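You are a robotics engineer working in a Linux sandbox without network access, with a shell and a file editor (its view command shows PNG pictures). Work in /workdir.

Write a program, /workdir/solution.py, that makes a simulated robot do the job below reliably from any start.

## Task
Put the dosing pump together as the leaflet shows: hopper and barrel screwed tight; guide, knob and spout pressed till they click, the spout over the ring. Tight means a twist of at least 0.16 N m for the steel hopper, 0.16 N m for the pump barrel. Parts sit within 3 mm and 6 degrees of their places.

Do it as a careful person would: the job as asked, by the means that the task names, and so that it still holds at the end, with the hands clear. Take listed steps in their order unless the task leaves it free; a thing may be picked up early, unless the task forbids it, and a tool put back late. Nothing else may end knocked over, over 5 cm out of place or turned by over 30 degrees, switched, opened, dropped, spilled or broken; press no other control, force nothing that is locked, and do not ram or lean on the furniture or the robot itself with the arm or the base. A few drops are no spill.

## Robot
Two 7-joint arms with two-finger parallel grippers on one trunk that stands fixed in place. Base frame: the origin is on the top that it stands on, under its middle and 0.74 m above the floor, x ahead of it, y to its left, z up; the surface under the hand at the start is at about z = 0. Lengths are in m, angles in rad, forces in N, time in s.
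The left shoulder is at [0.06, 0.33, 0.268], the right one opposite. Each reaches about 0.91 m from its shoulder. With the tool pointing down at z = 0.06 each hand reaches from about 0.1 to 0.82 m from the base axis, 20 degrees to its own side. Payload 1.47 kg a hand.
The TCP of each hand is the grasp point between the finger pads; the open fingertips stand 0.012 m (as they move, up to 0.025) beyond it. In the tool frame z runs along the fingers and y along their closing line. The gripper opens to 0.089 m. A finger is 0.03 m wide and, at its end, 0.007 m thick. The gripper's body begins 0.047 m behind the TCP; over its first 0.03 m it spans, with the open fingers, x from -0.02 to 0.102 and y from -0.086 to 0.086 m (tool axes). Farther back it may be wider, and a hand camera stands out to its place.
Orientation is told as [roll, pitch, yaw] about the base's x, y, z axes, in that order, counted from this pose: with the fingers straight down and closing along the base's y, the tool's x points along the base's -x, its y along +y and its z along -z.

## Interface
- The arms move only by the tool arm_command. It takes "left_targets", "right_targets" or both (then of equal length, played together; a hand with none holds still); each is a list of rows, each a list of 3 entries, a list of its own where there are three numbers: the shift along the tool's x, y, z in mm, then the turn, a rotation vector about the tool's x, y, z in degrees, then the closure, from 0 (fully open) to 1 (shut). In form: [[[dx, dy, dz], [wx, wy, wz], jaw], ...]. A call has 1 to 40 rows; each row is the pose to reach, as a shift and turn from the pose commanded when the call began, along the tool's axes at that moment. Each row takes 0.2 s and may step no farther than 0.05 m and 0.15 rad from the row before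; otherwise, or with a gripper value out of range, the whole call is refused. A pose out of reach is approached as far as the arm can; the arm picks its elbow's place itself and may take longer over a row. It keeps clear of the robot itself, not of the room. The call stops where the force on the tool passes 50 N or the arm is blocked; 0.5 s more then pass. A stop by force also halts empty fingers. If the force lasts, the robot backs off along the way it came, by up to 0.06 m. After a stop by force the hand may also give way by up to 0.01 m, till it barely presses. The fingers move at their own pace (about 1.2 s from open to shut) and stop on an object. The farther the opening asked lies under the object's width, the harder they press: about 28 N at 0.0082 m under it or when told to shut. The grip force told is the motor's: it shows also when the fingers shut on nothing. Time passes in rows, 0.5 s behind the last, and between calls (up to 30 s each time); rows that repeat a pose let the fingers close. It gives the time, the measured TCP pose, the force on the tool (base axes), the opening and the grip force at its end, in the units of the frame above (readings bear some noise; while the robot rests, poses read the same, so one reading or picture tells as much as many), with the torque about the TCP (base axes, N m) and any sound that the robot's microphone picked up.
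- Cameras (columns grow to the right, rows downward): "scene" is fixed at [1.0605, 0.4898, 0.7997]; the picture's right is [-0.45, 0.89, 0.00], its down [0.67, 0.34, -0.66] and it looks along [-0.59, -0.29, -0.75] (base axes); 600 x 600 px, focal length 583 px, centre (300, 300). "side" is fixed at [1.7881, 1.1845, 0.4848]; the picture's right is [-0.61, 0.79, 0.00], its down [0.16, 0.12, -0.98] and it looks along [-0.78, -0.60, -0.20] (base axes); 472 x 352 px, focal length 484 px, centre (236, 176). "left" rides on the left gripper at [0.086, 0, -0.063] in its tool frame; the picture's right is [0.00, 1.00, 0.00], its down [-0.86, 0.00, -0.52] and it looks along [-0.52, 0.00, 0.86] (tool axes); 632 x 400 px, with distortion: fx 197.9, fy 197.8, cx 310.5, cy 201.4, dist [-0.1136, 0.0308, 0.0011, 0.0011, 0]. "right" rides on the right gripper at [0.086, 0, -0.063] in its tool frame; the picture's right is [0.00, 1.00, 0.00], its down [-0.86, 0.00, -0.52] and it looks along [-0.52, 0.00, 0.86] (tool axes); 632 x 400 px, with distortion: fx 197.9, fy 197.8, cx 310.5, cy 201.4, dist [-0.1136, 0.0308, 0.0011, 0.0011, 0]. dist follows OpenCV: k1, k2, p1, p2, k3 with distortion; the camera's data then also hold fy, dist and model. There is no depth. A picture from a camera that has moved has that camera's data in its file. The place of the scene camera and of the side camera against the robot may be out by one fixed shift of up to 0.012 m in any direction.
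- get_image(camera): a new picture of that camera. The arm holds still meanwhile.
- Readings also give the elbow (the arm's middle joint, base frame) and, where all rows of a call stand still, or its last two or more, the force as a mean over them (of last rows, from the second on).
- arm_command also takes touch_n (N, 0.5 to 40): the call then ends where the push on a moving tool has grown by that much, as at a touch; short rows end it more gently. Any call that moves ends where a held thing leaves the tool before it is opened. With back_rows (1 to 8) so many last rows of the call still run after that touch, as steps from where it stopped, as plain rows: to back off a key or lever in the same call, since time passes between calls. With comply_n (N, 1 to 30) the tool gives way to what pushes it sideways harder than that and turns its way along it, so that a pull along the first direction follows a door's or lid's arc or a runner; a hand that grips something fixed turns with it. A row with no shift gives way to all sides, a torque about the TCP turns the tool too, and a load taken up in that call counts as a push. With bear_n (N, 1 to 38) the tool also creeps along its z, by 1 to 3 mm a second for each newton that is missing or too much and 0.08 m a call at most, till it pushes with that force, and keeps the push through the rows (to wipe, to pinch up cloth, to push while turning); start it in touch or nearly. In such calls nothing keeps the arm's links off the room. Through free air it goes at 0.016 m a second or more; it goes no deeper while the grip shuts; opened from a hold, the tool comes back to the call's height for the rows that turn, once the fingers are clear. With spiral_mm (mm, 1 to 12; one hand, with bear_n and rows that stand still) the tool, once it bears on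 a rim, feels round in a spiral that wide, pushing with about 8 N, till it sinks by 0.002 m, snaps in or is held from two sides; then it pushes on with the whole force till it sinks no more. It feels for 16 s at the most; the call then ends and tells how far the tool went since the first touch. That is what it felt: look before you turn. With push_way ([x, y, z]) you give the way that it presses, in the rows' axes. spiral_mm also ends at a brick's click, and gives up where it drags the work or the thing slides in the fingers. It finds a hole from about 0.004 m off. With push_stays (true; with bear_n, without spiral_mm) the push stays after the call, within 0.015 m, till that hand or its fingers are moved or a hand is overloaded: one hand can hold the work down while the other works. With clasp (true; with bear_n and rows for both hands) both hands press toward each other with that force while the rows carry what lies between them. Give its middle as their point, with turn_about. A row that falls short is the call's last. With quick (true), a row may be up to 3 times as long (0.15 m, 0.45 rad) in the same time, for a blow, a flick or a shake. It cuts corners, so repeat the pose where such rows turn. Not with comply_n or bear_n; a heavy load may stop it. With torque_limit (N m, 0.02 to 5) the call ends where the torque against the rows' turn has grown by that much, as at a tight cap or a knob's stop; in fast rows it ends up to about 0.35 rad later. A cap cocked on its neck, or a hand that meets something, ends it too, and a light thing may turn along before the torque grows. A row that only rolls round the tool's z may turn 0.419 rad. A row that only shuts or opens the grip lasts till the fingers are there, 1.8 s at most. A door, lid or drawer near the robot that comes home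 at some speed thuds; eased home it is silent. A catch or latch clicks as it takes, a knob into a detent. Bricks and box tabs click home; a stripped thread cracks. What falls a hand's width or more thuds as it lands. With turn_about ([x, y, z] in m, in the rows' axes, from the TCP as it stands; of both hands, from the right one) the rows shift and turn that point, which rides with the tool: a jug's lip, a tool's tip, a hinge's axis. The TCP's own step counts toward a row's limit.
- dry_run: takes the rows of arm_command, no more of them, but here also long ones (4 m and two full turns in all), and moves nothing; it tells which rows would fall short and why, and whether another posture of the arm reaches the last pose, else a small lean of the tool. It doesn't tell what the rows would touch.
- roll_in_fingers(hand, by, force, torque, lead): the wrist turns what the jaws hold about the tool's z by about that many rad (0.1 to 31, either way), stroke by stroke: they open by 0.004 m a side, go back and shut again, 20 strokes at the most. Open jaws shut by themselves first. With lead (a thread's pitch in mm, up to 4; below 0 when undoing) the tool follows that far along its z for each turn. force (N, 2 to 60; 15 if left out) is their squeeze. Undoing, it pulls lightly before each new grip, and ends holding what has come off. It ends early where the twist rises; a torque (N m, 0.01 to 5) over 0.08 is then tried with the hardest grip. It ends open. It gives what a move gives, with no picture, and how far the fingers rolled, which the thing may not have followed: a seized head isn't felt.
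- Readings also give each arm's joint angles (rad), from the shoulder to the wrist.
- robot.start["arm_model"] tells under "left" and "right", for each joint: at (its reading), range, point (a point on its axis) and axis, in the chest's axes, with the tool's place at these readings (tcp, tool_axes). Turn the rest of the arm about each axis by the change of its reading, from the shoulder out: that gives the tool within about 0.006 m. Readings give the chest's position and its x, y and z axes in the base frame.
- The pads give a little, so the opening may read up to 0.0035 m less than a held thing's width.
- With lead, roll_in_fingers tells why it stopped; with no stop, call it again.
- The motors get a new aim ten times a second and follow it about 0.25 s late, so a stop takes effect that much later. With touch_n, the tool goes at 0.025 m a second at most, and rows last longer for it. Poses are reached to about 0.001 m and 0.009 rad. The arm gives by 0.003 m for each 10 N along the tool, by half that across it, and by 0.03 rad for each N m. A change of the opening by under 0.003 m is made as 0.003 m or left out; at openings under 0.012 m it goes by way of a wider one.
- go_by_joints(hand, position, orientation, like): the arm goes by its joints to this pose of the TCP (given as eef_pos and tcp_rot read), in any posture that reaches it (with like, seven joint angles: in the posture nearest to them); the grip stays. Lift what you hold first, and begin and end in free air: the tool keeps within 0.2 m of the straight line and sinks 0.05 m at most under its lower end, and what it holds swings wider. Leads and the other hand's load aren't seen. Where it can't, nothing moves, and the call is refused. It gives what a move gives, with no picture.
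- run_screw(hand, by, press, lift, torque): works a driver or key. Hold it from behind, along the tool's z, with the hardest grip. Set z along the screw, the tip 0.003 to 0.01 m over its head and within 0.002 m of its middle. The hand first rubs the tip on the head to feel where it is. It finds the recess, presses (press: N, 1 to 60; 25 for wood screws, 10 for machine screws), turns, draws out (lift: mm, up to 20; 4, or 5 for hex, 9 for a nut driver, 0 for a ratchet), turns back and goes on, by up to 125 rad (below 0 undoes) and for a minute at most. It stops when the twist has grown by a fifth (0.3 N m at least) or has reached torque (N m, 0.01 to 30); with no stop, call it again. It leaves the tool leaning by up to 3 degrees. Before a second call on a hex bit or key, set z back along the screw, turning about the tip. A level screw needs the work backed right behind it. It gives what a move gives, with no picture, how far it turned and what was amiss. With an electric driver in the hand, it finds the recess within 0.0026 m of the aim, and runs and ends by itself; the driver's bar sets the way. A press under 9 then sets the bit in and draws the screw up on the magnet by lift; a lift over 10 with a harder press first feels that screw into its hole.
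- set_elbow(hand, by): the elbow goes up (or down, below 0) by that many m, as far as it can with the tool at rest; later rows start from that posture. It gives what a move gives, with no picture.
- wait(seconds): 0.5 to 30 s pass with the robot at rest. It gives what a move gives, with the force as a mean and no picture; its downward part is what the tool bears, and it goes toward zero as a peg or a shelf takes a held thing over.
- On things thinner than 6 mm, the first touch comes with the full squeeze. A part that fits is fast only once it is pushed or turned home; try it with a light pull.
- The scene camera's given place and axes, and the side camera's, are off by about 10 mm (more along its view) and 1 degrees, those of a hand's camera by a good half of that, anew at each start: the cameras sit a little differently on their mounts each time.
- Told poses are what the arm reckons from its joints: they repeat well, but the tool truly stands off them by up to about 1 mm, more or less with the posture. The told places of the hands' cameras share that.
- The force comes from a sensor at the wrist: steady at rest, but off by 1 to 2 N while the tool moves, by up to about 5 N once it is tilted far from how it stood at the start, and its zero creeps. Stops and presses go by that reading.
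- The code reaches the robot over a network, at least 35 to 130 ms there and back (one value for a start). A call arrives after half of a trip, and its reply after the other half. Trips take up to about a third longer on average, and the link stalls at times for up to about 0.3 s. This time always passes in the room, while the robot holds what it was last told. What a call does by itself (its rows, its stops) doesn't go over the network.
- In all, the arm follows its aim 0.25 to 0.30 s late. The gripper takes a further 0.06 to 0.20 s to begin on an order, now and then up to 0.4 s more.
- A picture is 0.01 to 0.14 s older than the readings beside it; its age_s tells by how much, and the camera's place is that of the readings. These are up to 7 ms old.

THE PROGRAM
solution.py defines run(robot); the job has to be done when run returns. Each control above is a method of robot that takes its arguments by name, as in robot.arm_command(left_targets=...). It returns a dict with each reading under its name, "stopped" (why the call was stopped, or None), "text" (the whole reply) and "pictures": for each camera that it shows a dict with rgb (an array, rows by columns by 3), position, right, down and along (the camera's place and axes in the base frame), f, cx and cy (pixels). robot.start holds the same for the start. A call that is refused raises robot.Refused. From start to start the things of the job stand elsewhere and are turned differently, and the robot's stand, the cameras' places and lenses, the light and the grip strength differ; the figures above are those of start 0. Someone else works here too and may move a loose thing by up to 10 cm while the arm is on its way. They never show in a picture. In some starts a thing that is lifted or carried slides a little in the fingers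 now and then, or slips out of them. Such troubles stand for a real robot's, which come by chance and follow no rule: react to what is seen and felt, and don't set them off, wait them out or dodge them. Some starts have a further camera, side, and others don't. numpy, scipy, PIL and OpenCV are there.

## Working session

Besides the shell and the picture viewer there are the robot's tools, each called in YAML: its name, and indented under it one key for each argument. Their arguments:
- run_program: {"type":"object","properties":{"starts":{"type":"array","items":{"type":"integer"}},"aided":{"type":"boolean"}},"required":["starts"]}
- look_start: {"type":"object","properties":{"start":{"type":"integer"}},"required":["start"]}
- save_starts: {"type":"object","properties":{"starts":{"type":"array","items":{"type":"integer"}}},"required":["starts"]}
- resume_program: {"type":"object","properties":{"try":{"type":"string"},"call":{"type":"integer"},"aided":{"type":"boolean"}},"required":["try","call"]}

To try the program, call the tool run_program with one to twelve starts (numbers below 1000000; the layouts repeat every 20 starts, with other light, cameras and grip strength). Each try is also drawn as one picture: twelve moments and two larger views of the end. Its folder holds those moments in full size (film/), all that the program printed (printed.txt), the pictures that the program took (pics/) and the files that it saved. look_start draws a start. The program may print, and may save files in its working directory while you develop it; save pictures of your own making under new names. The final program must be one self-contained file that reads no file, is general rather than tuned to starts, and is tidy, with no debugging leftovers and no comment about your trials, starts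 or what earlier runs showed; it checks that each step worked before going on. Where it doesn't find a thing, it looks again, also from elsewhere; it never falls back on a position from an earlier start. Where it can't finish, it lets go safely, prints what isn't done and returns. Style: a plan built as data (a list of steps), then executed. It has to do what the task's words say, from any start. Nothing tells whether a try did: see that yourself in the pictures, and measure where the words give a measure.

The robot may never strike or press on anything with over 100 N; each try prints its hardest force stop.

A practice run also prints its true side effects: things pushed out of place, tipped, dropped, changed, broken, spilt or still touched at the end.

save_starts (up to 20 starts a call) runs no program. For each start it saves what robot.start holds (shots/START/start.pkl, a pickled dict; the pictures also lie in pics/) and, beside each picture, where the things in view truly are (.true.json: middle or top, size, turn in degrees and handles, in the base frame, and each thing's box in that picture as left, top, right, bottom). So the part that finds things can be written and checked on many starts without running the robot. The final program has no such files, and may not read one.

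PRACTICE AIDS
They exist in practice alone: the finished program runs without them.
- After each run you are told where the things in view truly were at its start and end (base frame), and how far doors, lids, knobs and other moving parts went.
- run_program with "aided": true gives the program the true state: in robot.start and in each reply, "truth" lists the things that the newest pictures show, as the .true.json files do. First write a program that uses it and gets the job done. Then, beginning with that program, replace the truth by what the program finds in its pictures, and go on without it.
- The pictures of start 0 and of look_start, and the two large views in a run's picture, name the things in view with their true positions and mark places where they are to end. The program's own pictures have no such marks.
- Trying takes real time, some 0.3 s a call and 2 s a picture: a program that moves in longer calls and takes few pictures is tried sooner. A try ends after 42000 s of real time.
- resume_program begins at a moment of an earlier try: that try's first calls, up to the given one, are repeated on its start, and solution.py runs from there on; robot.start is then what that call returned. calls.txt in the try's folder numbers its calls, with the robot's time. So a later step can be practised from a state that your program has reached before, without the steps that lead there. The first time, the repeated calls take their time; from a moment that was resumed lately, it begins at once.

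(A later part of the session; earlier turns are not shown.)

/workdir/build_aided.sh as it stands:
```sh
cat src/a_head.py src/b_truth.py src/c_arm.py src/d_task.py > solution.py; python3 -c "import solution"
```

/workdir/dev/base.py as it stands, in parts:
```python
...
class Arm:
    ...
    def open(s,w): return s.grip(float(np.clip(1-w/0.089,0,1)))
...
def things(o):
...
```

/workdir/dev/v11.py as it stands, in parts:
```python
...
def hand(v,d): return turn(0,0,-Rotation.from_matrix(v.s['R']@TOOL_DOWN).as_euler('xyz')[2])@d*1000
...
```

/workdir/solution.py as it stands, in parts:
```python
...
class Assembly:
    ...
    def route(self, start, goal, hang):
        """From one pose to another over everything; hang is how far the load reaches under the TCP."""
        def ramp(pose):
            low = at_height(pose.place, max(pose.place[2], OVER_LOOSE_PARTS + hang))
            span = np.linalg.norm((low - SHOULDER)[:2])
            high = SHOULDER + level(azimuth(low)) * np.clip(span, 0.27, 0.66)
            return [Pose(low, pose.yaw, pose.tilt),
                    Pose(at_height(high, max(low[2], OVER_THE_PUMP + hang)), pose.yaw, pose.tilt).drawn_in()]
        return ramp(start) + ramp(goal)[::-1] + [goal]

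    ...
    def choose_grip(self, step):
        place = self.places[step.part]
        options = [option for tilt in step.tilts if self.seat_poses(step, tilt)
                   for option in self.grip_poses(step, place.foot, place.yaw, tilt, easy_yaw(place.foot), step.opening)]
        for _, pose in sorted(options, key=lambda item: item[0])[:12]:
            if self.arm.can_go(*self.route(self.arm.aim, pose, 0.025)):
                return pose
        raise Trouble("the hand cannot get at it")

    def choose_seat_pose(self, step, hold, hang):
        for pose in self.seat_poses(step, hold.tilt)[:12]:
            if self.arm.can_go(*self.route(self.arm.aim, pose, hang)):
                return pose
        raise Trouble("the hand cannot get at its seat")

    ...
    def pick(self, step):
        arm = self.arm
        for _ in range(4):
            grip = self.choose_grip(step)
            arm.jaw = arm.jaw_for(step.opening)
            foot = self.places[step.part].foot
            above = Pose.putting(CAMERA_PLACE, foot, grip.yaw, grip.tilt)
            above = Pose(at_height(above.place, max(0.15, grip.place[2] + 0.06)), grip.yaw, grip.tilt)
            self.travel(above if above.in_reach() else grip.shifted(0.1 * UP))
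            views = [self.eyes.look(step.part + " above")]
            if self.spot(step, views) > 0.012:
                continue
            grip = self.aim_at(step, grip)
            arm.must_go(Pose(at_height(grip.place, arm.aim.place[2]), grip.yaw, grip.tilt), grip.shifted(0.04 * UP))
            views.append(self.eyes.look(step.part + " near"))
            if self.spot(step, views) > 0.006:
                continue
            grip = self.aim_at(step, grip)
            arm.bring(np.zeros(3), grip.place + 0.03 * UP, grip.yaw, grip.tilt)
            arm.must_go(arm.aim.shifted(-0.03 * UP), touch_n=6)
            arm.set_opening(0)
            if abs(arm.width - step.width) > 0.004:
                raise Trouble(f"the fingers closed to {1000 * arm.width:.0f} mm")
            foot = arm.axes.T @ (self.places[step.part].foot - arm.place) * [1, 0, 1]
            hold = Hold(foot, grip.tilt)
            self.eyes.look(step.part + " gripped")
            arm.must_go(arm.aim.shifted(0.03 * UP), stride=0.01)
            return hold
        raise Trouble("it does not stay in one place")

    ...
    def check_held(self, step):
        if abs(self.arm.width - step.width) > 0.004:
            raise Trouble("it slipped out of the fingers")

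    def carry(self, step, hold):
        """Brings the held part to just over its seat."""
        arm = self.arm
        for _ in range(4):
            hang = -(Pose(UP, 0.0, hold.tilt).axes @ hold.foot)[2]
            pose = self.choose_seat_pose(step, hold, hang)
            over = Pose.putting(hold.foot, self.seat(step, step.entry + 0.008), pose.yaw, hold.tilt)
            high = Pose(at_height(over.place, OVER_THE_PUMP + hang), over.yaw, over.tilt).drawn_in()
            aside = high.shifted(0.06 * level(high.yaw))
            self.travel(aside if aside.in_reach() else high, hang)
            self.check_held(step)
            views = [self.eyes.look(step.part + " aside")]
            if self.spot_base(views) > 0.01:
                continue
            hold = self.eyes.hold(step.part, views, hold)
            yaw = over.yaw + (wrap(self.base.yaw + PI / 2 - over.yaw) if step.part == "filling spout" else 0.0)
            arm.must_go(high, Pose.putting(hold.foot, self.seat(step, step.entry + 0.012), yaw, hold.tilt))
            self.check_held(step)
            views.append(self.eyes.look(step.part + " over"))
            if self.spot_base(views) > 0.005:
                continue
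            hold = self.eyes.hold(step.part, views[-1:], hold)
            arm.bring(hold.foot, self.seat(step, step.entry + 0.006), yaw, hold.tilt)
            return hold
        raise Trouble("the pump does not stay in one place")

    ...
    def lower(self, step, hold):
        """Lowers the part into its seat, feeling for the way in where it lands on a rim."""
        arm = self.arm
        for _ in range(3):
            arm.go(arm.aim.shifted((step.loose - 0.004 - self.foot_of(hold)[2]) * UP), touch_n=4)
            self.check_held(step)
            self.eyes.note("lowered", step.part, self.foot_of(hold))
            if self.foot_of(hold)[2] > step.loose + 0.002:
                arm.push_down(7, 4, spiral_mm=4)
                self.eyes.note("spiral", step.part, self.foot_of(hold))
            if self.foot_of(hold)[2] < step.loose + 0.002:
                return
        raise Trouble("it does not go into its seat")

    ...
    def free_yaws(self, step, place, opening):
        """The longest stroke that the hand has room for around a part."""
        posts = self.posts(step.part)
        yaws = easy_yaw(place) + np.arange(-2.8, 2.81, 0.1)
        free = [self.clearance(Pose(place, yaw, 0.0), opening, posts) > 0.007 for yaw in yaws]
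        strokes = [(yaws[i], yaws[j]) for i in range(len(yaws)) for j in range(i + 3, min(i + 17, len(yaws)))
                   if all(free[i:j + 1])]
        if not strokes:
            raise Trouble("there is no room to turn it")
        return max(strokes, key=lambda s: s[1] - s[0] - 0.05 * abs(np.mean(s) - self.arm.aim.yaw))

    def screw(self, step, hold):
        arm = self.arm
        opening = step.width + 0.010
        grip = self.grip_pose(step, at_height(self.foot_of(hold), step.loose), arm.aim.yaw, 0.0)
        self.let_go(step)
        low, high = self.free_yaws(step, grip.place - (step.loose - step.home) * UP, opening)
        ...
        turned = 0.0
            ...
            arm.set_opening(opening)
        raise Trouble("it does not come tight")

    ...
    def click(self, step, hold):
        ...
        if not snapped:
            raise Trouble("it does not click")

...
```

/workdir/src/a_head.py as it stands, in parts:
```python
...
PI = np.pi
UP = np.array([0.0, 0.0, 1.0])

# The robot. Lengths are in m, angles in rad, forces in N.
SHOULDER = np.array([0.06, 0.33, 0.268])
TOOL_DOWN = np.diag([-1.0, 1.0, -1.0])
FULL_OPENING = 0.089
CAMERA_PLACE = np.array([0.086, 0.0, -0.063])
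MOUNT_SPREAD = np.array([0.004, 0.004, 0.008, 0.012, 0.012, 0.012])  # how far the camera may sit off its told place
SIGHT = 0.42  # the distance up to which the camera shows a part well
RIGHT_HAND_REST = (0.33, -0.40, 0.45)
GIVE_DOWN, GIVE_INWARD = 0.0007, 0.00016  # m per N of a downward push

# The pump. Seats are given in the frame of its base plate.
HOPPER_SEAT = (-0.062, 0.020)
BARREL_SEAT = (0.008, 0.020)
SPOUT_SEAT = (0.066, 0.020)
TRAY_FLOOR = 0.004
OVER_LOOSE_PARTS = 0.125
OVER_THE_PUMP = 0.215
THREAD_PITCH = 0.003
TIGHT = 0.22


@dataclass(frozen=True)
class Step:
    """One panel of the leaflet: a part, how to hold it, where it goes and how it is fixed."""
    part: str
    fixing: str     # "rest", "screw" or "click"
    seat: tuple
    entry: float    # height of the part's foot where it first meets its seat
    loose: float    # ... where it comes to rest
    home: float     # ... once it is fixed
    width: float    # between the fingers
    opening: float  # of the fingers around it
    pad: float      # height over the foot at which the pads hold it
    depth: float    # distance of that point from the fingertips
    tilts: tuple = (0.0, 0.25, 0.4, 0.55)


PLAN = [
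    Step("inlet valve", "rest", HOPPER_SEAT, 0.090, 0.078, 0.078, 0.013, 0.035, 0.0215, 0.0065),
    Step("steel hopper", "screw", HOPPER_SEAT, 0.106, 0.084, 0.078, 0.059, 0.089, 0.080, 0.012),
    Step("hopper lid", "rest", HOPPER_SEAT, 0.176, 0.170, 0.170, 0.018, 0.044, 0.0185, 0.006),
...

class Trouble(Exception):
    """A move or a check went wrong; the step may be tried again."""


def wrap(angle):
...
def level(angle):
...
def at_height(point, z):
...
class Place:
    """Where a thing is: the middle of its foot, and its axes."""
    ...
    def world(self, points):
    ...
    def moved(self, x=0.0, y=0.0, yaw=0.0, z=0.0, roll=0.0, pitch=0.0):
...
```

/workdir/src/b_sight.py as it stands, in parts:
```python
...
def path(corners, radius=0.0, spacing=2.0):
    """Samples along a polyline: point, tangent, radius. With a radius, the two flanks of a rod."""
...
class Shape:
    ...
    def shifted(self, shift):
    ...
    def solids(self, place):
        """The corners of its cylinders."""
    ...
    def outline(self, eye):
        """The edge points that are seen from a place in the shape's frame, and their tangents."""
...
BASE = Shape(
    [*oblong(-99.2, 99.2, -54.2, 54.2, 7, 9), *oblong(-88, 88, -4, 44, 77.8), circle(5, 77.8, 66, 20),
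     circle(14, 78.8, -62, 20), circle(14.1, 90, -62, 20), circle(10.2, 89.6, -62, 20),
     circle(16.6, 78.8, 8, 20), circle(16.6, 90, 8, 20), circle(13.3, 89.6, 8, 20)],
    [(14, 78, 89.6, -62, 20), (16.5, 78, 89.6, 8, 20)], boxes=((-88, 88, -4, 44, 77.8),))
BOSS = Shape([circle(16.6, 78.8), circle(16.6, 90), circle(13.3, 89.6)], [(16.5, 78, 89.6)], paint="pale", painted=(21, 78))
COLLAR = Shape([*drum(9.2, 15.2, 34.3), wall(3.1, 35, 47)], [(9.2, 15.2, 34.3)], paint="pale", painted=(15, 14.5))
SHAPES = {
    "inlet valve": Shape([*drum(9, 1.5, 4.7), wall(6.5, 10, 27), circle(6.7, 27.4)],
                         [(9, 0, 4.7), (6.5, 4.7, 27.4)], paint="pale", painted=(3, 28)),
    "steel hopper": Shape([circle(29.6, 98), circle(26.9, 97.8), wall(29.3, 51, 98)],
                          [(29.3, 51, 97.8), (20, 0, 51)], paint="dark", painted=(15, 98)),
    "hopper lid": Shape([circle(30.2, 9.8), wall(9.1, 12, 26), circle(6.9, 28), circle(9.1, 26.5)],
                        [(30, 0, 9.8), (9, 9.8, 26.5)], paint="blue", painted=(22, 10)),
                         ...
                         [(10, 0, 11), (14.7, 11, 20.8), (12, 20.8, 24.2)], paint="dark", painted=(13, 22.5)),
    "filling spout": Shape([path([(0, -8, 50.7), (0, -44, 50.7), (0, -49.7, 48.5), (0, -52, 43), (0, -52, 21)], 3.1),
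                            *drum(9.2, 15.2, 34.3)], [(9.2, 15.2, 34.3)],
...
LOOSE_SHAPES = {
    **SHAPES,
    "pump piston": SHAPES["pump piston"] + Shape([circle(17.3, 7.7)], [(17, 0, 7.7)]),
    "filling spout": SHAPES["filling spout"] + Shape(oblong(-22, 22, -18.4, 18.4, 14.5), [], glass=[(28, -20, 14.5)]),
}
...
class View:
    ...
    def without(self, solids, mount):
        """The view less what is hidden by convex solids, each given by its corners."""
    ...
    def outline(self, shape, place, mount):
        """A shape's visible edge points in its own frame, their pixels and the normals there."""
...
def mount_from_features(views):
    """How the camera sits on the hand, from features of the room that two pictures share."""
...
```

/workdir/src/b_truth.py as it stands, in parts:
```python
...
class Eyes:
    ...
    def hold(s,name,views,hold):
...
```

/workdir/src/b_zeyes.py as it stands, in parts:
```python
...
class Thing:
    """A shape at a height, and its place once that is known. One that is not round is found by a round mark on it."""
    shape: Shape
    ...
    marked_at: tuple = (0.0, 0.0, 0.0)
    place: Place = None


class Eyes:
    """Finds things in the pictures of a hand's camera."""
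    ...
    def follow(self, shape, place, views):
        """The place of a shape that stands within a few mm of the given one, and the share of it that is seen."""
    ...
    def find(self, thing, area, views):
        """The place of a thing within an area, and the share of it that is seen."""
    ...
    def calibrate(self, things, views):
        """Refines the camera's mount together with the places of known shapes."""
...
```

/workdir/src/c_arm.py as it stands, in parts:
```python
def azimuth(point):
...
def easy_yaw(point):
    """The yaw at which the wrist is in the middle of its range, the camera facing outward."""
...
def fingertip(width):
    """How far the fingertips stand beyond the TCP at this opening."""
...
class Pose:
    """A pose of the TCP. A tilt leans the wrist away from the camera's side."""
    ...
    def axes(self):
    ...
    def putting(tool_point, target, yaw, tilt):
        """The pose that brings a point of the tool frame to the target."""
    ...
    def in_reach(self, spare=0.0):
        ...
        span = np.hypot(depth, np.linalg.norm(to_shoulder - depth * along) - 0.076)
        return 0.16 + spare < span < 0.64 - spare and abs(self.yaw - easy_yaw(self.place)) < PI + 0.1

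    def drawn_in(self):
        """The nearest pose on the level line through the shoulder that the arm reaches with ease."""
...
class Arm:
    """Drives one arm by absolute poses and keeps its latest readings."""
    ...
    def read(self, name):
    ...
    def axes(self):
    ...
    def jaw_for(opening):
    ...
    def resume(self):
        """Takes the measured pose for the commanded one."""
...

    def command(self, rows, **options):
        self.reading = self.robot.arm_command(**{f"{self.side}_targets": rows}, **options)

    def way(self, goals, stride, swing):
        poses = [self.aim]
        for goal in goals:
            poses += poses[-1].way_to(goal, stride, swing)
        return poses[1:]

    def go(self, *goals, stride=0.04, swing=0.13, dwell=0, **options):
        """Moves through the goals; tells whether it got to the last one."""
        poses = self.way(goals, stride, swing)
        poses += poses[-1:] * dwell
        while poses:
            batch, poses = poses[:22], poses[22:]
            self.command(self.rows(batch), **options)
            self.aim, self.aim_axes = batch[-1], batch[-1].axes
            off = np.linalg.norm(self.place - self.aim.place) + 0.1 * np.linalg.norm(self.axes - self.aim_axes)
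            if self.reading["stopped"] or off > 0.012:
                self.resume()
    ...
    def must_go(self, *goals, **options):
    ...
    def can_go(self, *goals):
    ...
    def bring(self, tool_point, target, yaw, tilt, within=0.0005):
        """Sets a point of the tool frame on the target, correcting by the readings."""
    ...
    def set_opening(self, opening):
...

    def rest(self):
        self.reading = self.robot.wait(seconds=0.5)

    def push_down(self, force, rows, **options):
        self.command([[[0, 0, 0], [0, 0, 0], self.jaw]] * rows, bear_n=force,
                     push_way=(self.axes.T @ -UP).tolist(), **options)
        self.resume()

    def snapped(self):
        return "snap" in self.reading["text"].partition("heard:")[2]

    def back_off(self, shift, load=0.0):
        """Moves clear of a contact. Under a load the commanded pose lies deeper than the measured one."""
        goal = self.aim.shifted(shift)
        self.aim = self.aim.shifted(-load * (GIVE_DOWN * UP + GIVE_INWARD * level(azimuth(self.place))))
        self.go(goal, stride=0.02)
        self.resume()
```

```bash
cd /workdir && python3 - <<'E'
h=open('src/a_head.py').read()
a=h.index('# The robot.'); b=h.index('class Trouble')
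h=h[:a]+'''# The robot. Lengths are in m, angles in rad, forces in N.
SHOULDER = np.array([0.06, 0.33, 0.268])
TOOL_DOWN = np.diag([-1.0, 1.0, -1.0])
FULL_OPENING = 0.089
FINGER_REACH = 0.025  # how far the fingertips may stand beyond the TCP
CAMERA_PLACE = np.array([0.086, 0.0, -0.063])
RIGHT_HAND_REST = (0.33, -0.40, 0.45)

# Seeing.
MOUNT_SPREAD = np.array([0.004, 0.004, 0.008, 0.012, 0.012, 0.012])  # how far the camera may sit off its told place
SIGHT = 0.42                         # the distance up to which the camera shows a part well
SEEN, SURE = 0.32, 0.42              # shares of an outline that have to lie on edges of the picture
WORK_AREA = (0.12, 0.04, 0.92, 0.46)  # least x and y, greatest x and y
VIEWPOINTS = [  # x, y, z, swivel of the wrist, tilt
    (0.40, 0.30, 0.27, 2.0, 0.3), (0.30, 0.22, 0.22, 0.6, 0.2), (0.44, 0.22, 0.22, 0.0, 0.3),
    (0.66, 0.27, 0.20, 0.0, 0.4), (0.66, 0.22, 0.20, -1.2, 0.3), (0.54, 0.22, 0.20, -2.6, 0.0),
    (0.52, 0.20, 0.20, -1.4, 0.0), (0.55, 0.22, 0.20, 0.0, 0.0), (0.50, 0.24, 0.20, 1.4, 0.0)]

# The pump. Seats are given in the frame of its base plate.
PUMP = "pump base"
HOPPER_SEAT = (-0.062, 0.020)
BARREL_SEAT = (0.008, 0.020)
SPOUT_SEAT = (0.066, 0.020)
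TRAY_FLOOR, SPOUT_HOLDER = 0.004, 0.0245  # heights at which the parts stand at first
OVER_LOOSE_PARTS, OVER_THE_PUMP = 0.125, 0.215
THREAD_PITCH = 0.003
TIGHT = 0.22  # N m, with a margin over the 0.16 asked for
ATTEMPTS = 5


@dataclass(frozen=True)
class Way:
    """A way to hold a part: the hand's tilt and, unless the part is round, the hand's yaw against it."""
    tilt: float
    facing: float = None


@dataclass(frozen=True)
class Step:
    """One panel of the leaflet: a part, where it goes, how it is fixed and how to hold it."""
    part: str
    fixing: str        # "rest", "screw" or "click"
    seat: tuple
    entry: float       # height of the part's foot where it first meets its seat
    loose: float       # ... where it comes to rest
    home: float        # ... once it is fixed
    width: float       # between the fingers
    opening: float     # of the fingers around it
    pad: float         # height over the foot at which the pads hold it
    depth: float       # distance of that point from the fingertips
    slack: float = 0   # allowance for a slide in the fingers, where the camera can't measure that
    tips: float = 0    # gap between the fingertips that press it home
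    ways: tuple = (Way(0.0), Way(0.25), Way(0.4), Way(0.55))


PLAN = [
    Step("inlet valve", "rest", HOPPER_SEAT, 0.090, 0.078, 0.078, 0.013, 0.035, 0.0215, 0.0065, slack=0.005),
    Step("steel hopper", "screw", HOPPER_SEAT, 0.106, 0.084, 0.078, 0.059, 0.089, 0.080, 0.012),
    Step("hopper lid", "rest", HOPPER_SEAT, 0.176, 0.1695, 0.1695, 0.018, 0.044, 0.0185, 0.006),
    Step("pump barrel", "screw", BARREL_SEAT, 0.090, 0.084, 0.078, 0.0316, 0.055, 0.067, 0.009),
    Step("pump piston", "rest", BARREL_SEAT, 0.153, 0.078, 0.078, 0.010, 0.035, 0.094, 0.010, slack=0.008),
    Step("rod guide", "click", BARREL_SEAT, 0.182, 0.146, 0.145, 0.039, 0.060, 0.008, 0.006, tips=0.017),
    Step("piston knob", "click", BARREL_SEAT, 0.182, 0.175, 0.174, 0.030, 0.052, 0.018, 0.007),
    Step("filling spout", "click", SPOUT_SEAT, 0.078, 0.065, 0.064, 0.007, 0.030, 0.0362, 0.0, slack=0.002,
         ways=(Way(0.62, PI / 2), Way(0.72, PI / 2), Way(0.8, -PI / 2))),
]


'''+h[b:]
open('src/a_head.py','w').write(h)

c=open('src/c_arm.py').read()
c=c.replace('''    def command(self, rows, **options):
        self.reading = self.robot.arm_command(**{f"{self.side}_targets": rows}, **options)
''','''    def command(self, rows, **options):
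        try:
            self.reading = self.robot.arm_command(**{f"{self.side}_targets": rows}, **options)
        except self.robot.Refused as refusal:
            raise Trouble(f"a move was refused ({refusal})") from refusal

    def picture(self):
        return self.robot.get_image(camera=self.side)["pictures"][self.side]

    def fingers(self):
        """The corners of the fingers' links."""
        tip, half = fingertip(self.width), self.width / 2
        links = ([(half, tip), (half + 0.007, tip), (half + 0.012, tip - 0.03), (half, tip - 0.035)],
                 [(half, tip - 0.03), (half + 0.013, tip - 0.025), (half + 0.038, tip - 0.04),
                  (half + 0.045, tip - 0.06), (0.07, -0.05), (half, -0.05)],
                 [(0, -0.04), (0.09, -0.04), (0, -0.06), (0.09, -0.06)])
        return [self.place + np.array([(x, side * y, z) for y, z in link for x in (-0.015, 0.015)]) @ self.axes.T
                for link in links for side in (-1, 1)]
''')
a=c.index('    def rest(self):')
c=c[:a]+'''    def push_down(self, force, rows, **options):
        self.command([[[0, 0, 0], [0, 0, 0], self.jaw]] * rows, bear_n=force,
                     push_way=(self.axes.T @ -UP).tolist(), **options)
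        self.resume()

    def relax(self):
        """Ends a push: after a stop by touch the arm holds the pose that it is in."""
        self.command([[(self.axes.T @ UP * -depth).tolist(), [0, 0, 0], self.jaw] for depth in (2, 4, 6)], touch_n=2)
        self.resume()

    def snapped(self):
        return "snap" in self.reading["text"].partition("heard:")[2]


'''
c=c.replace("return 0.16 + spare < span","return 0.12 + 4 * spare < span")
open('src/c_arm.py','w').write(c)

e=open('src/b_zeyes.py').read()
e=e.replace('''    """A shape at a height, and its place once that is known. One that is not round is found by a round mark on it."""''','''    """A shape that stands at a height. One that isn't round is found by a round mark on it."""''').replace("    place: Place = None\n","")
open('src/b_zeyes.py','w').write(e)
E
cat > src/d_task.py <<'E'
@dataclass(frozen=True)
class Hold:
    """How a part sits in the fingers."""
    gripped: np.ndarray  # its foot in the tool frame, as it was gripped
    way: Way             # the hand's tilt and yaw that set it upright
    slide: float = 0.0   # how far it has slid down since

    @property
    def up(self):
        return Pose(UP, 0.0, self.way.tilt).axes[2]

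    @property
    def foot(self):
        return self.gripped - self.slide * self.up

    @property
    def hang(self):
        return -self.foot @ self.up


class Assembly:
    """Carries out the steps of the plan."""

    def __init__(self, arm):
        self.arm, self.eyes = arm, Eyes(arm)
        self.things = {name: Thing(shape, TRAY_FLOOR) for name, shape in LOOSE_SHAPES.items()}
        self.things["filling spout"] = Thing(LOOSE_SHAPES["filling spout"], SPOUT_HOLDER, COLLAR)
        self.things[PUMP] = Thing(BASE, 0.0, BOSS, (*BARREL_SEAT, 0.0))
        self.places = {}
        self.surveys = 0
        self.step = None
        self.hold = None      # of the step's part, while it is carried
        self.seated = False   # whether that part is in its seat
        self.fixed = False    # ... and screwed tight or clicked home
        self.bad_grips = []   # yaws at which the hand did not get hold of it

    # Where things are

    def look(self):
        """A view, and the same with the carried part blanked out."""
        view = self.eyes.look()
        return view, view.without(SHAPES[self.step.part].solids(self.carried()) if self.hold else [], self.eyes.mount)

    def survey(self):
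        """Looks over the whole work area, each time from other sides, and finds whatever is not in the hand."""
        views = []
        for x, y, z, swivel, tilt in VIEWPOINTS:
            place = np.array([x, y, max(z, self.things[PUMP].shape.top + self.hang() + 0.02)])
            pose = Pose(place, easy_yaw(place) + swivel * (-1) ** self.surveys, tilt).drawn_in()
            self.arm.must_go(pose) if views else self.travel(pose)
            views.append(self.look()[1])
        sought = {name: thing for name, thing in self.things.items()
                  if not ((self.hold or self.seated) and name == self.step.part)}
        if not self.places:
            self.eyes.mount = mount_from_features(views)
            self.places = {name: self.eyes.find(thing, WORK_AREA, views)[0] for name, thing in sought.items()}
            self.eyes.calibrate([(thing.shape, self.places[name]) for name, thing in sought.items()], views)
        self.surveys += 1
        for name, thing in sought.items():
            self.locate(name, WORK_AREA, views)

    def locate(self, name, area, views):
        """Updates the place of a thing, or forgets it where the views don't show the thing."""
        thing = self.things[name]
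        place, share = self.eyes.follow(thing.shape, self.places.pop(name), views) if name in self.places else (None, 0)
        if share < SURE:
            elsewhere, share_there = self.eyes.find(thing, area, views)
            if share_there > share + 0.05:
                place, share = elsewhere, share_there
        if share >= SEEN:
            self.places[name] = place

    def place_of(self, name):
        if name not in self.places:
            self.survey()
        if name not in self.places:
            raise Trouble(f"the {name} is nowhere to be seen")
        return self.places[name]

    def spot(self, name, views):
        """Updates the place of a thing from near; tells how far that is from where it was thought to be."""
        before = self.places[name]
        self.locate(name, (*before.foot[:2] - 0.12, *before.foot[:2] + 0.12), views[-1:])
        if name not in self.places:
            raise Trouble(f"the {name} is not where it was")
        if len(views) > 1 and np.linalg.norm(self.places[name].foot - before.foot) < 0.004:
            self.places[name] = self.eyes.follow(self.things[name].shape, before, views)[0]
        after = self.places[name]
        return np.linalg.norm(after.foot - before.foot) + 0.07 * abs(wrap(after.yaw - before.yaw)) * bool(self.things[name].mark)

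    def seat(self, z):
        """The place of the step's part on the pump, at a height."""
        base = self.place_of(PUMP)
        return Place(base.world(np.array([*self.step.seat, z])), base.axes)

    def carried(self):
        """The place of the part in the hand."""
        arm, way = self.arm, self.hold.way
        return Place(arm.place + arm.axes @ self.hold.foot, arm.axes @ Pose(UP, way.facing or 0.0, way.tilt).axes.T)

    def hang(self):
        return max(self.hold.hang, FINGER_REACH) if self.hold else FINGER_REACH

    # Choosing poses

    def clearance(self, pose, opening):
        """The room between the hand and everything but the step's part."""
        posts = np.vstack([self.things[name].shape.posts(place) for name, place in self.places.items()
                           if name != self.step.part])
        points = pose.outline(opening)[:, None]
        beside = np.linalg.norm(points[..., :2] - posts[:, :2], axis=2) - posts[:, 3]
        return np.maximum(beside, points[..., 2] - posts[:, 2]).min()

    def grip_pose(self, place, way, yaw):
        """The pose that holds the step's part at a place, at or near a yaw."""
        step = self.step
        if way.facing is not None:
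            yaw += wrap(place.yaw + way.facing - yaw)
        corner = 0.013 * np.sin(way.tilt) if step.pad < 0.07 else 0.0  # keeps a tilted fingertip off the part's flange
        return Pose.putting(np.array([0, 0, fingertip(step.width) - step.depth]), place.foot + (step.pad + corner) * UP,
                            yaw, way.tilt)

    def grip_poses(self, place, way, liked_yaw, opening):
        """The poses that hold the step's part at a place with room to spare, each with its cost; the best one first."""
        middle = easy_yaw(place.foot)
        swivels = np.append(np.linspace(-2.8, 2.8, 29), np.clip(wrap(liked_yaw - middle), -2.8, 2.8))
        found = []
        for swivel in swivels if way.facing is None else (-PI, PI):
            pose = self.grip_pose(place, way, middle + swivel)
            room = self.clearance(pose, opening)
            if room > 0.002 and pose.in_reach() and pose.shifted(0.06 * UP).in_reach():
                found.append((0.3 * abs(wrap(pose.yaw - liked_yaw)) + 2 * way.tilt + 100 * max(0, 0.018 - room), pose))
        return sorted(found, key=lambda option: option[0])

    def seat_poses(self, way):
        seat = self.seat(self.step.loose)
        liked_yaw = seat.yaw - PI if self.step.seat == BARREL_SEAT else easy_yaw(seat.foot)
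        return [pose for _, pose in self.grip_poses(seat, way, liked_yaw, self.step.width + 0.011)]

    def choose_grip(self):
        """A way to hold the part that also serves at its seat, and the pose for it."""
        step = self.step
        seat_poses = {way: self.seat_poses(way) for way in step.ways}
        place = self.place_of(step.part)
        options = [(cost + sum(abs(np.sin(pose.yaw - bad)) < 0.5 for bad in self.bad_grips), way, pose)
                   for way in step.ways if seat_poses[way]
                   for cost, pose in self.grip_poses(place, way, easy_yaw(place.foot), step.opening)]
        for _, way, pose in sorted(options, key=lambda option: option[0])[:12]:
            route = self.route(self.arm.aim, pose)
            if self.arm.can_go(*route) and (way.facing is None or any(
                    self.arm.can_go(*route, *self.route(pose, goal, 0.075)) for goal in seat_poses[way])):
                return way, pose
        raise Trouble("the hand cannot get at it")

    def choose_seat_pose(self, way):
        for pose in self.seat_poses(way)[:12]:
            if self.arm.can_go(*self.route(self.arm.aim, pose)):
                return pose
        raise Trouble("the hand cannot get at its seat")

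    def choose_stroke(self, place, opening):
        """The longest stroke that the hand has room for around a part: its least and its greatest yaw."""
        yaws = easy_yaw(place) + np.arange(-2.8, 2.81, 0.1)
        free = [self.clearance(Pose(place, yaw, 0.0), opening) > 0.007 for yaw in yaws]
        strokes = [(yaws[i], yaws[j]) for i in range(len(yaws)) for j in range(i + 3, min(i + 17, len(yaws)))
                   if all(free[i:j + 1])]
        if not strokes:
            raise Trouble("there is no room to turn it")
        return max(strokes, key=lambda stroke: stroke[1] - stroke[0] - 0.05 * abs(np.mean(stroke) - self.arm.aim.yaw))

    # Moving about

    def route(self, start, goal, hang=None):
        """From one pose to another over everything; hang is how far the load reaches under the TCP."""
        hang = hang or self.hang()

        def ascent(pose):
            low = at_height(pose.place, max(pose.place[2], OVER_LOOSE_PARTS + hang))
            high = SHOULDER + level(azimuth(low)) * np.clip(np.linalg.norm((low - SHOULDER)[:2]), 0.27, 0.66)
            return [replace(pose, place=low), replace(pose, place=at_height(high, max(low[2], OVER_THE_PUMP + hang))).drawn_in()]

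        return ascent(start) + ascent(goal)[::-1] + [goal]

    def travel(self, goal):
        self.arm.must_go(*self.route(self.arm.aim, goal))

    def let_go(self):
        """Opens the fingers a little and draws them off the part."""
        arm = self.arm
        self.hold = None
        arm.set_opening(max(arm.width, self.step.width) + 0.011)
        arm.resume()
        arm.must_go(arm.aim.shifted(0.05 * (UP if arm.aim.tilt < 0.6 else -arm.axes[:, 2])), stride=0.02)

    # Taking a part to its seat

    def pick(self):
        arm, step = self.arm, self.step
        for _ in range(3):
            way, grip = self.choose_grip()
            arm.jaw = arm.jaw_for(step.opening)
            above = Pose.putting(CAMERA_PLACE, self.places[step.part].foot, grip.yaw, grip.tilt)
            above = replace(above, place=at_height(above.place, max(0.15, grip.place[2] + 0.06)))
            self.travel(above if above.in_reach(0.005) else grip.shifted(0.1 * UP))
            views = [self.eyes.look()]
            if self.spot(step.part, views) > 0.012:
                continue
            grip = self.grip_pose(self.places[step.part], way, grip.yaw)
            arm.must_go(replace(grip, place=at_height(grip.place, arm.aim.place[2])), grip.shifted(0.04 * UP))
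            views.append(self.eyes.look())
            if self.spot(step.part, views) < 0.006:
                return self.grip(way, self.grip_pose(self.places[step.part], way, grip.yaw))
        raise Trouble("it does not stay in one place")

    def grip(self, way, pose):
        arm, step = self.arm, self.step
        arm.bring(np.zeros(3), pose.place + 0.03 * UP, pose.yaw, pose.tilt)
        if arm.go(arm.aim.shifted(-0.03 * UP), touch_n=6):
            arm.set_opening(0)
        if abs(arm.width - step.width) > 0.004:
            self.bad_grips.append(pose.yaw)
            raise Trouble("the fingers did not get hold of it")
        foot = arm.axes.T @ (self.places[step.part].foot - arm.place) * [1, 0, 1]
        self.hold = Hold(foot, replace(way, tilt=arm.read("tcp_rot")[1]))
        arm.must_go(arm.aim.shifted(0.03 * UP), stride=0.01)

    def check_hold(self):
        if self.arm.width < self.step.width / 2:
            raise Trouble("it slipped out of the fingers")

    def watch(self):
        """Measures how far the carried part has slid, and gives a view of what is around it."""
        self.check_hold()
        view, around = self.look()
        if not self.step.slack:
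            unslid = self.carried().moved(z=self.hold.slide)
            rise, share = self.eyes.rise(SHAPES[self.step.part], unslid, [view], np.arange(-0.012, 0.001, 0.002))
            if share > SEEN:
                self.hold = replace(self.hold, slide=-rise if rise < -0.0012 else 0.0)
        return around

    def over_seat(self, z, yaw):
        """What puts the carried part over its seat at a height, as Pose.putting takes it."""
        seat, way = self.seat(z), self.hold.way
        return self.hold.foot, seat.foot, self.grip_pose(seat, way, yaw).yaw, way.tilt

    def carry(self):
        """Brings the part to just over its seat."""
        arm, entry = self.arm, self.step.entry + self.step.slack / 2
        for _ in range(3):
            yaw = self.choose_seat_pose(self.hold.way).yaw
            high = Pose.putting(*self.over_seat(OVER_THE_PUMP, yaw)).drawn_in()
            aside = high.shifted(0.06 * level(yaw))
            self.travel(aside if aside.in_reach(0.005) else high)
            views = [self.watch()]
            if self.spot(PUMP, views) > 0.01:
                continue
            arm.must_go(high, Pose.putting(*self.over_seat(entry + 0.012, yaw)))
            views.append(self.watch())
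            if self.spot(PUMP, views) < 0.005:
                return arm.bring(*self.over_seat(entry + 0.006, yaw))
        raise Trouble("the pump does not stay in one place")

    def is_down(self):
        """Whether the carried part has sunk into its seat."""
        self.check_hold()
        limit = self.step.loose + self.step.slack + 0.002
        if self.carried().foot[2] > limit and not self.step.slack:
            self.watch()
        return self.carried().foot[2] <= limit

    def lower(self):
        """Lowers the part into its seat. Where it lands on the rim, aims anew, and at last feels for the way in."""
        arm = self.arm
        for feel in (False, False, True, True):
            arm.go(arm.aim.shifted((self.step.loose - 0.004 - self.carried().foot[2]) * UP), touch_n=3)
            if feel and not self.is_down():
                arm.push_down(5, 4, spiral_mm=4)
                arm.relax()
                arm.go(arm.aim.shifted((self.step.loose - 0.004 - self.carried().foot[2]) * UP), touch_n=3)
            if self.is_down():
                self.seated = True
                return
            arm.must_go(arm.aim.shifted(0.006 * UP))
            self.spot(PUMP, [self.watch()])
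            arm.bring(*self.over_seat(self.carried().foot[2] - 0.001, arm.aim.yaw))
        raise Trouble("it does not go into its seat")

    # Fixing it there

    def inspect(self, z):
        """Checks with the free hand's camera that the part stands in its seat, no higher than z."""
        arm, step = self.arm, self.step
        if np.linalg.norm((arm.place - self.seat(z).foot)[:2]) > 0.07:
            way = next((way for way in step.ways if self.seat_poses(way)), step.ways[-1])
            self.travel(self.choose_seat_pose(way).shifted(0.05 * UP))
        pump, part = self.things[PUMP].shape, SHAPES[step.part].shifted((*step.seat, z))
        views = []
        for shift in (0 * UP, 0.03 * UP + 0.03 * level(arm.aim.yaw)):
            arm.must_go(arm.aim.shifted(shift).drawn_in() if views else arm.aim)
            views.append(self.eyes.look())
            self.spot(PUMP, [view.without(part.solids(self.places[PUMP]), self.eyes.mount) for view in views])
            rise, share = self.eyes.rise(part.beside(pump), self.places[PUMP], views, np.arange(-0.006, 0.013, 0.002))
            if share > 0.2 and rise < 0.003 + step.slack / 2:
                return rise
        if step.fixing == "rest" or not self.fixed:
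            self.seated = False
            self.places.pop(step.part, None)
            if share > 0.2:
                self.places[step.part] = self.seat(z + rise)
        raise Trouble("it is not seen sitting in its seat")

    def screw(self):
        arm, step = self.arm, self.step
        foot = self.seat(step.loose + min(0.0, self.inspect(step.loose)))
        grip = self.grip_pose(foot, Way(0.0), 0.0).place
        lowest = grip - (foot.foot[2] - step.home) * UP
        opening = step.width + 0.010
        low, high = self.choose_stroke(lowest, opening)
        arm.must_go(replace(arm.aim, place=at_height(arm.aim.place, grip[2] + 0.05)), Pose(grip + 0.05 * UP, high, 0.0))
        arm.set_opening(opening)
        arm.bring(np.zeros(3), grip + 0.03 * UP, high, 0.0, 0.001)
        arm.must_go(arm.aim.shifted(-0.03 * UP), touch_n=6)
        for _ in range(int(7 * PI / (high - low)) + 3):
            arm.bring(np.zeros(3), grip, high, 0.0, 0.001)
            idle = arm.twist
            arm.set_opening(0)
            self.check_hold()
            sink = (high - low) / (2 * PI) * THREAD_PITCH
            if not arm.go(Pose(arm.aim.place - sink * UP, low, 0.0), torque_limit=0.08) and self.tighten(low, idle):
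                return self.let_go()
            grip = at_height(grip, max(lowest[2], grip[2] - (high - arm.aim.yaw) / (2 * PI) * THREAD_PITCH))
            arm.set_opening(opening)
        raise Trouble("it does not come tight")

    def tighten(self, low, idle):
        """Turns on in small steps, reading the twist at rest; tells whether that came to be tight."""
        arm, twists = self.arm, [0.0]
        while arm.aim.yaw > low - 0.05 and len(twists) < 30 and (len(twists) < 6 or max(twists[-3:]) > 0.06):
            arm.must_go(Pose(arm.aim.place, arm.aim.yaw - 0.035, 0.0), dwell=2)
            twists.append(arm.twist - idle)
            if min(twists[-2:]) >= TIGHT or twists[-1] >= 1.5 * TIGHT:
                return True
        return False

    def press(self):
        """Presses ever harder, straight down, until the part snaps home."""
        for force in (10, 18, 25, 31, 38, 38):
            self.arm.push_down(force, 6, comply_n=2)
            self.fixed = self.arm.snapped()
            if self.fixed:
                break
        self.arm.relax()
        if not self.fixed:
            raise Trouble("it does not click")

    def press_with_tips(self):
        arm, step = self.arm, self.step
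        self.inspect(step.loose)
        top = self.seat(step.loose + SHAPES[step.part].top).foot
        arm.bring(np.array([0, 0, fingertip(step.tips)]), top + 0.012 * UP, arm.aim.yaw, 0.0)
        arm.set_opening(step.tips)
        if arm.go(arm.aim.shifted(-0.018 * UP), touch_n=4):
            raise Trouble("the fingertips did not meet it")
        self.press()
        arm.must_go(arm.aim.shifted(0.04 * UP), stride=0.02)
        arm.set_opening(step.opening)

    def press_in_hand(self):
        """Presses home a part that has to face a certain way, without letting go of it."""
        arm = self.arm
        self.spot(PUMP, [self.watch()])
        foot, _, yaw, tilt = self.over_seat(0.0, arm.aim.yaw)
        if abs(yaw - arm.aim.yaw) > 0.025:
            arm.must_go(Pose.putting(foot, self.carried().foot, yaw, tilt))
        self.press()
        facing = self.carried().yaw
        self.let_go()
        self.spot(PUMP, [self.eyes.look()])
        if abs(wrap(facing - self.places[PUMP].yaw)) > np.radians(6):
            raise Trouble("it does not face the ring")

    # Whole steps

    def attempt(self):
        step = self.step
        if not self.seated:
            if not self.hold:
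                self.pick()
            self.carry()
            self.lower()
        if step.ways[0].facing is not None:
            return self.press_in_hand()
        if self.hold:
            self.let_go()
        if step.fixing == "screw":
            self.screw()
        elif step.fixing == "click" and not self.fixed:
            self.press_with_tips()
        self.fixed = True
        self.inspect(step.home)

    def recover(self):
        """Gets the hand clear after a trouble."""
        arm, step = self.arm, self.step
        if self.hold and arm.width > step.width / 2 and not self.fixed:
            self.seated = False
            arm.must_go(arm.aim.shifted(max(0.01, step.entry + 0.015 - self.carried().foot[2]) * UP), stride=0.02)
        else:
            if self.hold and PUMP in self.places:
                self.seated = np.linalg.norm((self.carried().foot - self.seat(0.0).foot)[:2]) < 0.005
            self.let_go()

    def do(self, step):
        self.step, self.hold, self.seated, self.fixed, self.bad_grips = step, None, False, False, []
        for attempts_left in reversed(range(ATTEMPTS)):
            try:
                self.attempt()
                break
            except Trouble as trouble:
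                print(f"{step.part}: {trouble}")
                self.recover()
                if not attempts_left:
                    raise
        self.add_to_pump(step)

    def add_to_pump(self, step):
        del self.things[step.part]
        self.places.pop(step.part, None)
        pump = self.things[PUMP]
        self.things[PUMP] = replace(pump, shape=pump.shape + SHAPES[step.part].shifted((*step.seat, step.home)))
        if step.part == "hopper lid":
            self.things[PUMP] = replace(self.things[PUMP], mark=SHAPES[step.part], marked_at=(*step.seat, step.home))

    def withdraw(self):
        """Sets a part that is still held back where it stood, and takes the hand clear of the pump."""
        arm = self.arm
        if self.hold:
            way, place = self.hold.way, self.places[self.step.part]
            options = self.grip_poses(place, way, easy_yaw(place.foot), self.step.opening)
            yaw = options[0][1].yaw if options else arm.aim.yaw
            self.travel(Pose.putting(self.hold.foot, place.foot + 0.03 * UP, yaw, way.tilt))
            arm.go(arm.aim.shifted(-0.035 * UP), touch_n=4)
            self.let_go()
        arm.go(replace(arm.aim, place=at_height(arm.aim.place, max(arm.aim.place[2], OVER_THE_PUMP + 0.06))).drawn_in())


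def run(robot):
    right = Arm(robot, "right", robot.start)
    job = None
    to_do = list(PLAN)
    try:
        right.go(Pose(at_height(right.place, RIGHT_HAND_REST[2]), 0.0, 0.0), Pose(np.array(RIGHT_HAND_REST), 0.0, 0.0))
        job = Assembly(Arm(robot, "left", right.reading))
        while to_do:
            job.do(to_do[0])
            print(f"{to_do.pop(0).part}: done")
    except Trouble as trouble:
        print(f"Not done: {', '.join(step.part for step in to_do)} ({trouble})")
    try:
        job and job.withdraw()
    except Trouble as trouble:
        print(f"The hand is not clear of the work ({trouble})")
E
cat > src/z_dev.py <<'E'


# ---- development logging
import functools,time as _t
_L=open('log.txt','w'); _S={'n':0,'T':{},'pic':0}
def _log(*a): print(*a,file=_L,flush=True)
def _r(x,k=1000): return np.round(np.array(x,float)*k,1).tolist()
def _truth(o):
    t=o.get('truth') or []
    for x in (t['things'] if isinstance(t,dict) else t): _S['T'][x['name']]=x
def _tr(name):
    t=_S['T'].get('dosing pump base' if name==PUMP else name)
    return '' if not t else 'TRUE %s y%s t%s z%s'%(_r(t['centre'][:2]),t['yaw'],t['tilt'],_r(t['foot_top_z']))
def _wrap(cls,name,after=None):
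    f=getattr(cls,name)
    @functools.wraps(f)
    def g(s,*a,**k):
        if not after: _log('#%d %s'%(_S['n'],name), s.step.part if name=='attempt' else '')
        o=f(s,*a,**k)
        if after: after(s,o,*a,**k)
        return o
    setattr(cls,name,g)
def _cmd(s,o,rows,**k):
    l=s.reading; _truth(l); j=_S.get('job')
    if k or l['stopped']:
        ex=[x[:110] for x in l['text'].split('\n') if not x.startswith(('left_','right_','chest','clock','left joints','stopped'))]
        _log('   #%d t%.0f'%(_S['n'],l['clock']),' '.join('%s=%s'%(a[:6],b) for a,b in k.items() if a!='push_way'),'p',_r(s.place),'rot',_r(s.read('tcp_rot'),1),'F',_r(s.force,1),'Tz %.2f w%.1f'%(s.twist,1000*s.width),'foot %s'%_r(j.carried().foot) if j and j.hold else '',(l['stopped'] or '')[13:50],ex or '')
_wrap(Arm,'command',_cmd)
_wrap(Eyes,'follow',lambda s,o,sh,p,v:_S.get('quiet') or _log('     follow',len(v),_r(o[0].foot),'y%.1f'%np.degrees(o[0].yaw),'share %.2f'%o[1]))
_wrap(Eyes,'rise',lambda s,o,*a:_log('     rise %.1f share %.2f'%(1000*o[0],o[1]),_tr(_S['job'].step.part)))
_find=Eyes.find
def _f(s,*a):
    _S['quiet']=1; o=_find(s,*a); _S['quiet']=0; _log('     FIND',_r(o[0].foot),'y%.1f'%np.degrees(o[0].yaw),'share %.2f'%o[1]); return o
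Eyes.find=_f
_wrap(Assembly,'spot',lambda s,o,n,v:_log('    spot',n,'pic',_S['pic'],'moved %.1f'%(1000*o),_tr(n)))
_wrap(Assembly,'is_down',lambda s,o:_log('    DOWN' if o else '    RIM',s.step.part,_r(s.carried().foot),'seat',_r(s.seat(s.step.loose).foot),_tr(s.step.part)))
_wrap(Assembly,'choose_grip',lambda s,o:_log('    grip',o[0],'swivel %.2f'%(o[1].yaw-easy_yaw(o[1].place))))
_wrap(Assembly,'tighten',lambda s,o,l,idle:_log('    tighten',o,'%.2f'%(s.arm.twist-idle)))
_wrap(Eyes,'calibrate',lambda s,o,*a:_log('  mount',_r(s.mount)))
for _n in 'attempt survey grip carry lower inspect screw press recover withdraw'.split(): _wrap(Assembly,_n)
_init=Assembly.__init__
def _i(s,arm):
    _init(s,arm); _S['job']=s
    for st in _SKIP: s.add_to_pump(st)
Assembly.__init__=_i
_run=run; _SKIP=[]
def run(robot):
    global PLAN,print
    _truth(robot.start)
    for name in('arm_command','dry_run','get_image'):
        def w(f=getattr(robot,name),name=name,**k):
            _S['n']+=1
            if _S['n']>1500: raise RuntimeError('too many calls')
            o=f(**k)
            if name=='get_image': _S['pic']+=1; _truth(o)
            if name=='dry_run' and 'every row is in' not in o['text']: _log('    dry:',o['text'][:260].replace('\n',' | '))
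            return o
        setattr(robot,name,w)
    import builtins
    def print(*a,**k):
        if k: return builtins.print(*a,**k)
        builtins.print('PRINT',*a,file=_L,flush=True)
        if not a[0].endswith(': done'): builtins.print(*a)
    if robot.start['clock']>1: _SKIP[:]=PLAN[:RESUME_AT]; PLAN=PLAN[RESUME_AT:]
    _run(robot); _log('end calls',_S['n'],'t',_S['job'].arm.reading['clock'],'cpu %.0f'%_t.process_time())
E
cat > build.sh <<'E'
#!/bin/sh
# build.sh [final | N (index of the step to resume at)]
cd /workdir; cat src/a_head.py src/b_sight.py src/c_arm.py src/b_zeyes.py src/d_task.py > solution.py
[ "$1" = final ] || { cat src/z_dev.py >> solution.py; echo "RESUME_AT=${1:-0}" >> solution.py; }
cd /tmp && python3 -c "import sys; sys.path.insert(0,'/workdir'); sys.dont_write_bytecode=True; import solution"
E
chmod +x build.sh; mv src/b_truth.py build_aided.sh dev/src_old/; ./build.sh; python3 -m pyflakes solution.py 2>/dev/null | head
```

```text
(no output)
```

```bash
cd /workdir && sed -i 's/        if not self.places:$/        if not self.surveys:/' src/d_task.py && ./build.sh
```

```text
(no output)
```

run_program:
  starts: [6,0]
  aided: true

```text
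start 6: the program ran to its end; ended at 560 s after 376 calls; force stops 0; side effects: none; picture: runs/017_start6/film.png
truly, at the start (base frame, m): dosing pump base middle [0.561, 0.224, 0.045], turned -102.0 degrees; inlet valve middle [0.694, 0.313, 0.018], turned -179.0 degrees; pump piston middle [0.334, 0.162, 0.056], turned -172.0 degrees; hopper lid middle [0.774, 0.3, 0.018], turned -179.0 degrees; steel hopper middle [0.771, 0.195, 0.053], turned -179.0 degrees; pump barrel middle [0.254, 0.151, 0.042], turned -172.0 degrees; rod guide middle [0.326, 0.227, 0.012], turned -172.0 degrees; piston knob middle [0.317, 0.293, 0.016], turned -172.0 degrees; filling spout middle [0.241, 0.278, 0.052], turned -172.0 degrees; dosing pump leaflet middle [0.464, -0.112, 0.133], turned -176.0 degrees; washed pump tray middle [0.286, 0.216, 0.02], turned -172.0 degrees
truly, at the end (base frame, m): dosing pump base middle [0.561, 0.224, 0.045], turned -102.0 degrees; inlet valve middle [0.594, 0.279, 0.092], turned 177.0 degrees; pump piston middle [0.579, 0.211, 0.13], turned 117.0 degrees; hopper lid middle [0.594, 0.279, 0.183], turned 179.0 degrees; steel hopper middle [0.594, 0.28, 0.127], turned -164.0 degrees; pump barrel middle [0.579, 0.212, 0.116], turned 139.0 degrees; rod guide middle [0.579, 0.212, 0.152], turned 129.0 degrees; piston knob middle [0.579, 0.211, 0.186], turned 90.0 degrees; filling spout middle [0.241, 0.278, 0.052], turned -172.0 degrees; washed pump tray middle [0.286, 0.216, 0.02], turned -172.0 degrees
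filling spout: the fingers did not get hold of it
filling spout: the fingers did not get hold of it
filling spout: the fingers did not get hold of it
filling spout: the fingers did not get hold of it
filling spout: the fingers did not get hold of it
Not done: filling spout (the fingers did not get hold of it)

start 0: the program ran to its end; ended at 575 s after 355 calls; force stops 0; side effects: none; picture: runs/017_start0/film.png
truly, at the start (base frame, m): dosing pump base middle [0.517, 0.175, 0.045], turned 13.0 degrees; inlet valve middle [0.754, 0.334, 0.018], turned 174.0 degrees; pump piston middle [0.325, 0.17, 0.056], turned 180.0 degrees; hopper lid middle [0.832, 0.311, 0.018], turned 174.0 degrees; steel hopper middle [0.816, 0.207, 0.053], turned 174.0 degrees; pump barrel middle [0.245, 0.17, 0.042], turned 180.0 degrees; rod guide middle [0.327, 0.235, 0.012], turned 180.0 degrees; piston knob middle [0.327, 0.302, 0.016], turned 180.0 degrees; filling spout middle [0.25, 0.298, 0.052], turned 180.0 degrees; washed pump tray middle [0.285, 0.23, 0.02], turned 180.0 degrees
truly, at the end (base frame, m): dosing pump base middle [0.516, 0.175, 0.045], turned 13.0 degrees; inlet valve middle [0.451, 0.18, 0.092], turned 153.0 degrees; pump piston middle [0.52, 0.196, 0.13], turned -134.0 degrees; hopper lid middle [0.451, 0.18, 0.183], turned 154.0 degrees; steel hopper middle [0.452, 0.18, 0.127], turned 170.0 degrees; pump barrel middle [0.52, 0.196, 0.116], turned -116.0 degrees; rod guide middle [0.52, 0.196, 0.152], turned -100.0 degrees; piston knob middle [0.52, 0.196, 0.186], turned -160.0 degrees; filling spout middle [0.582, 0.188, 0.091], turned 14.0 degrees; washed hopper tray middle [0.792, 0.265, 0.006], turned 174.0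 degrees; dosing pump leaflet middle [0.645, -0.049, 0.133], turned 170.0 degrees; washed pump tray middle [0.285, 0.23, 0.02], turned 180.0 degrees
```

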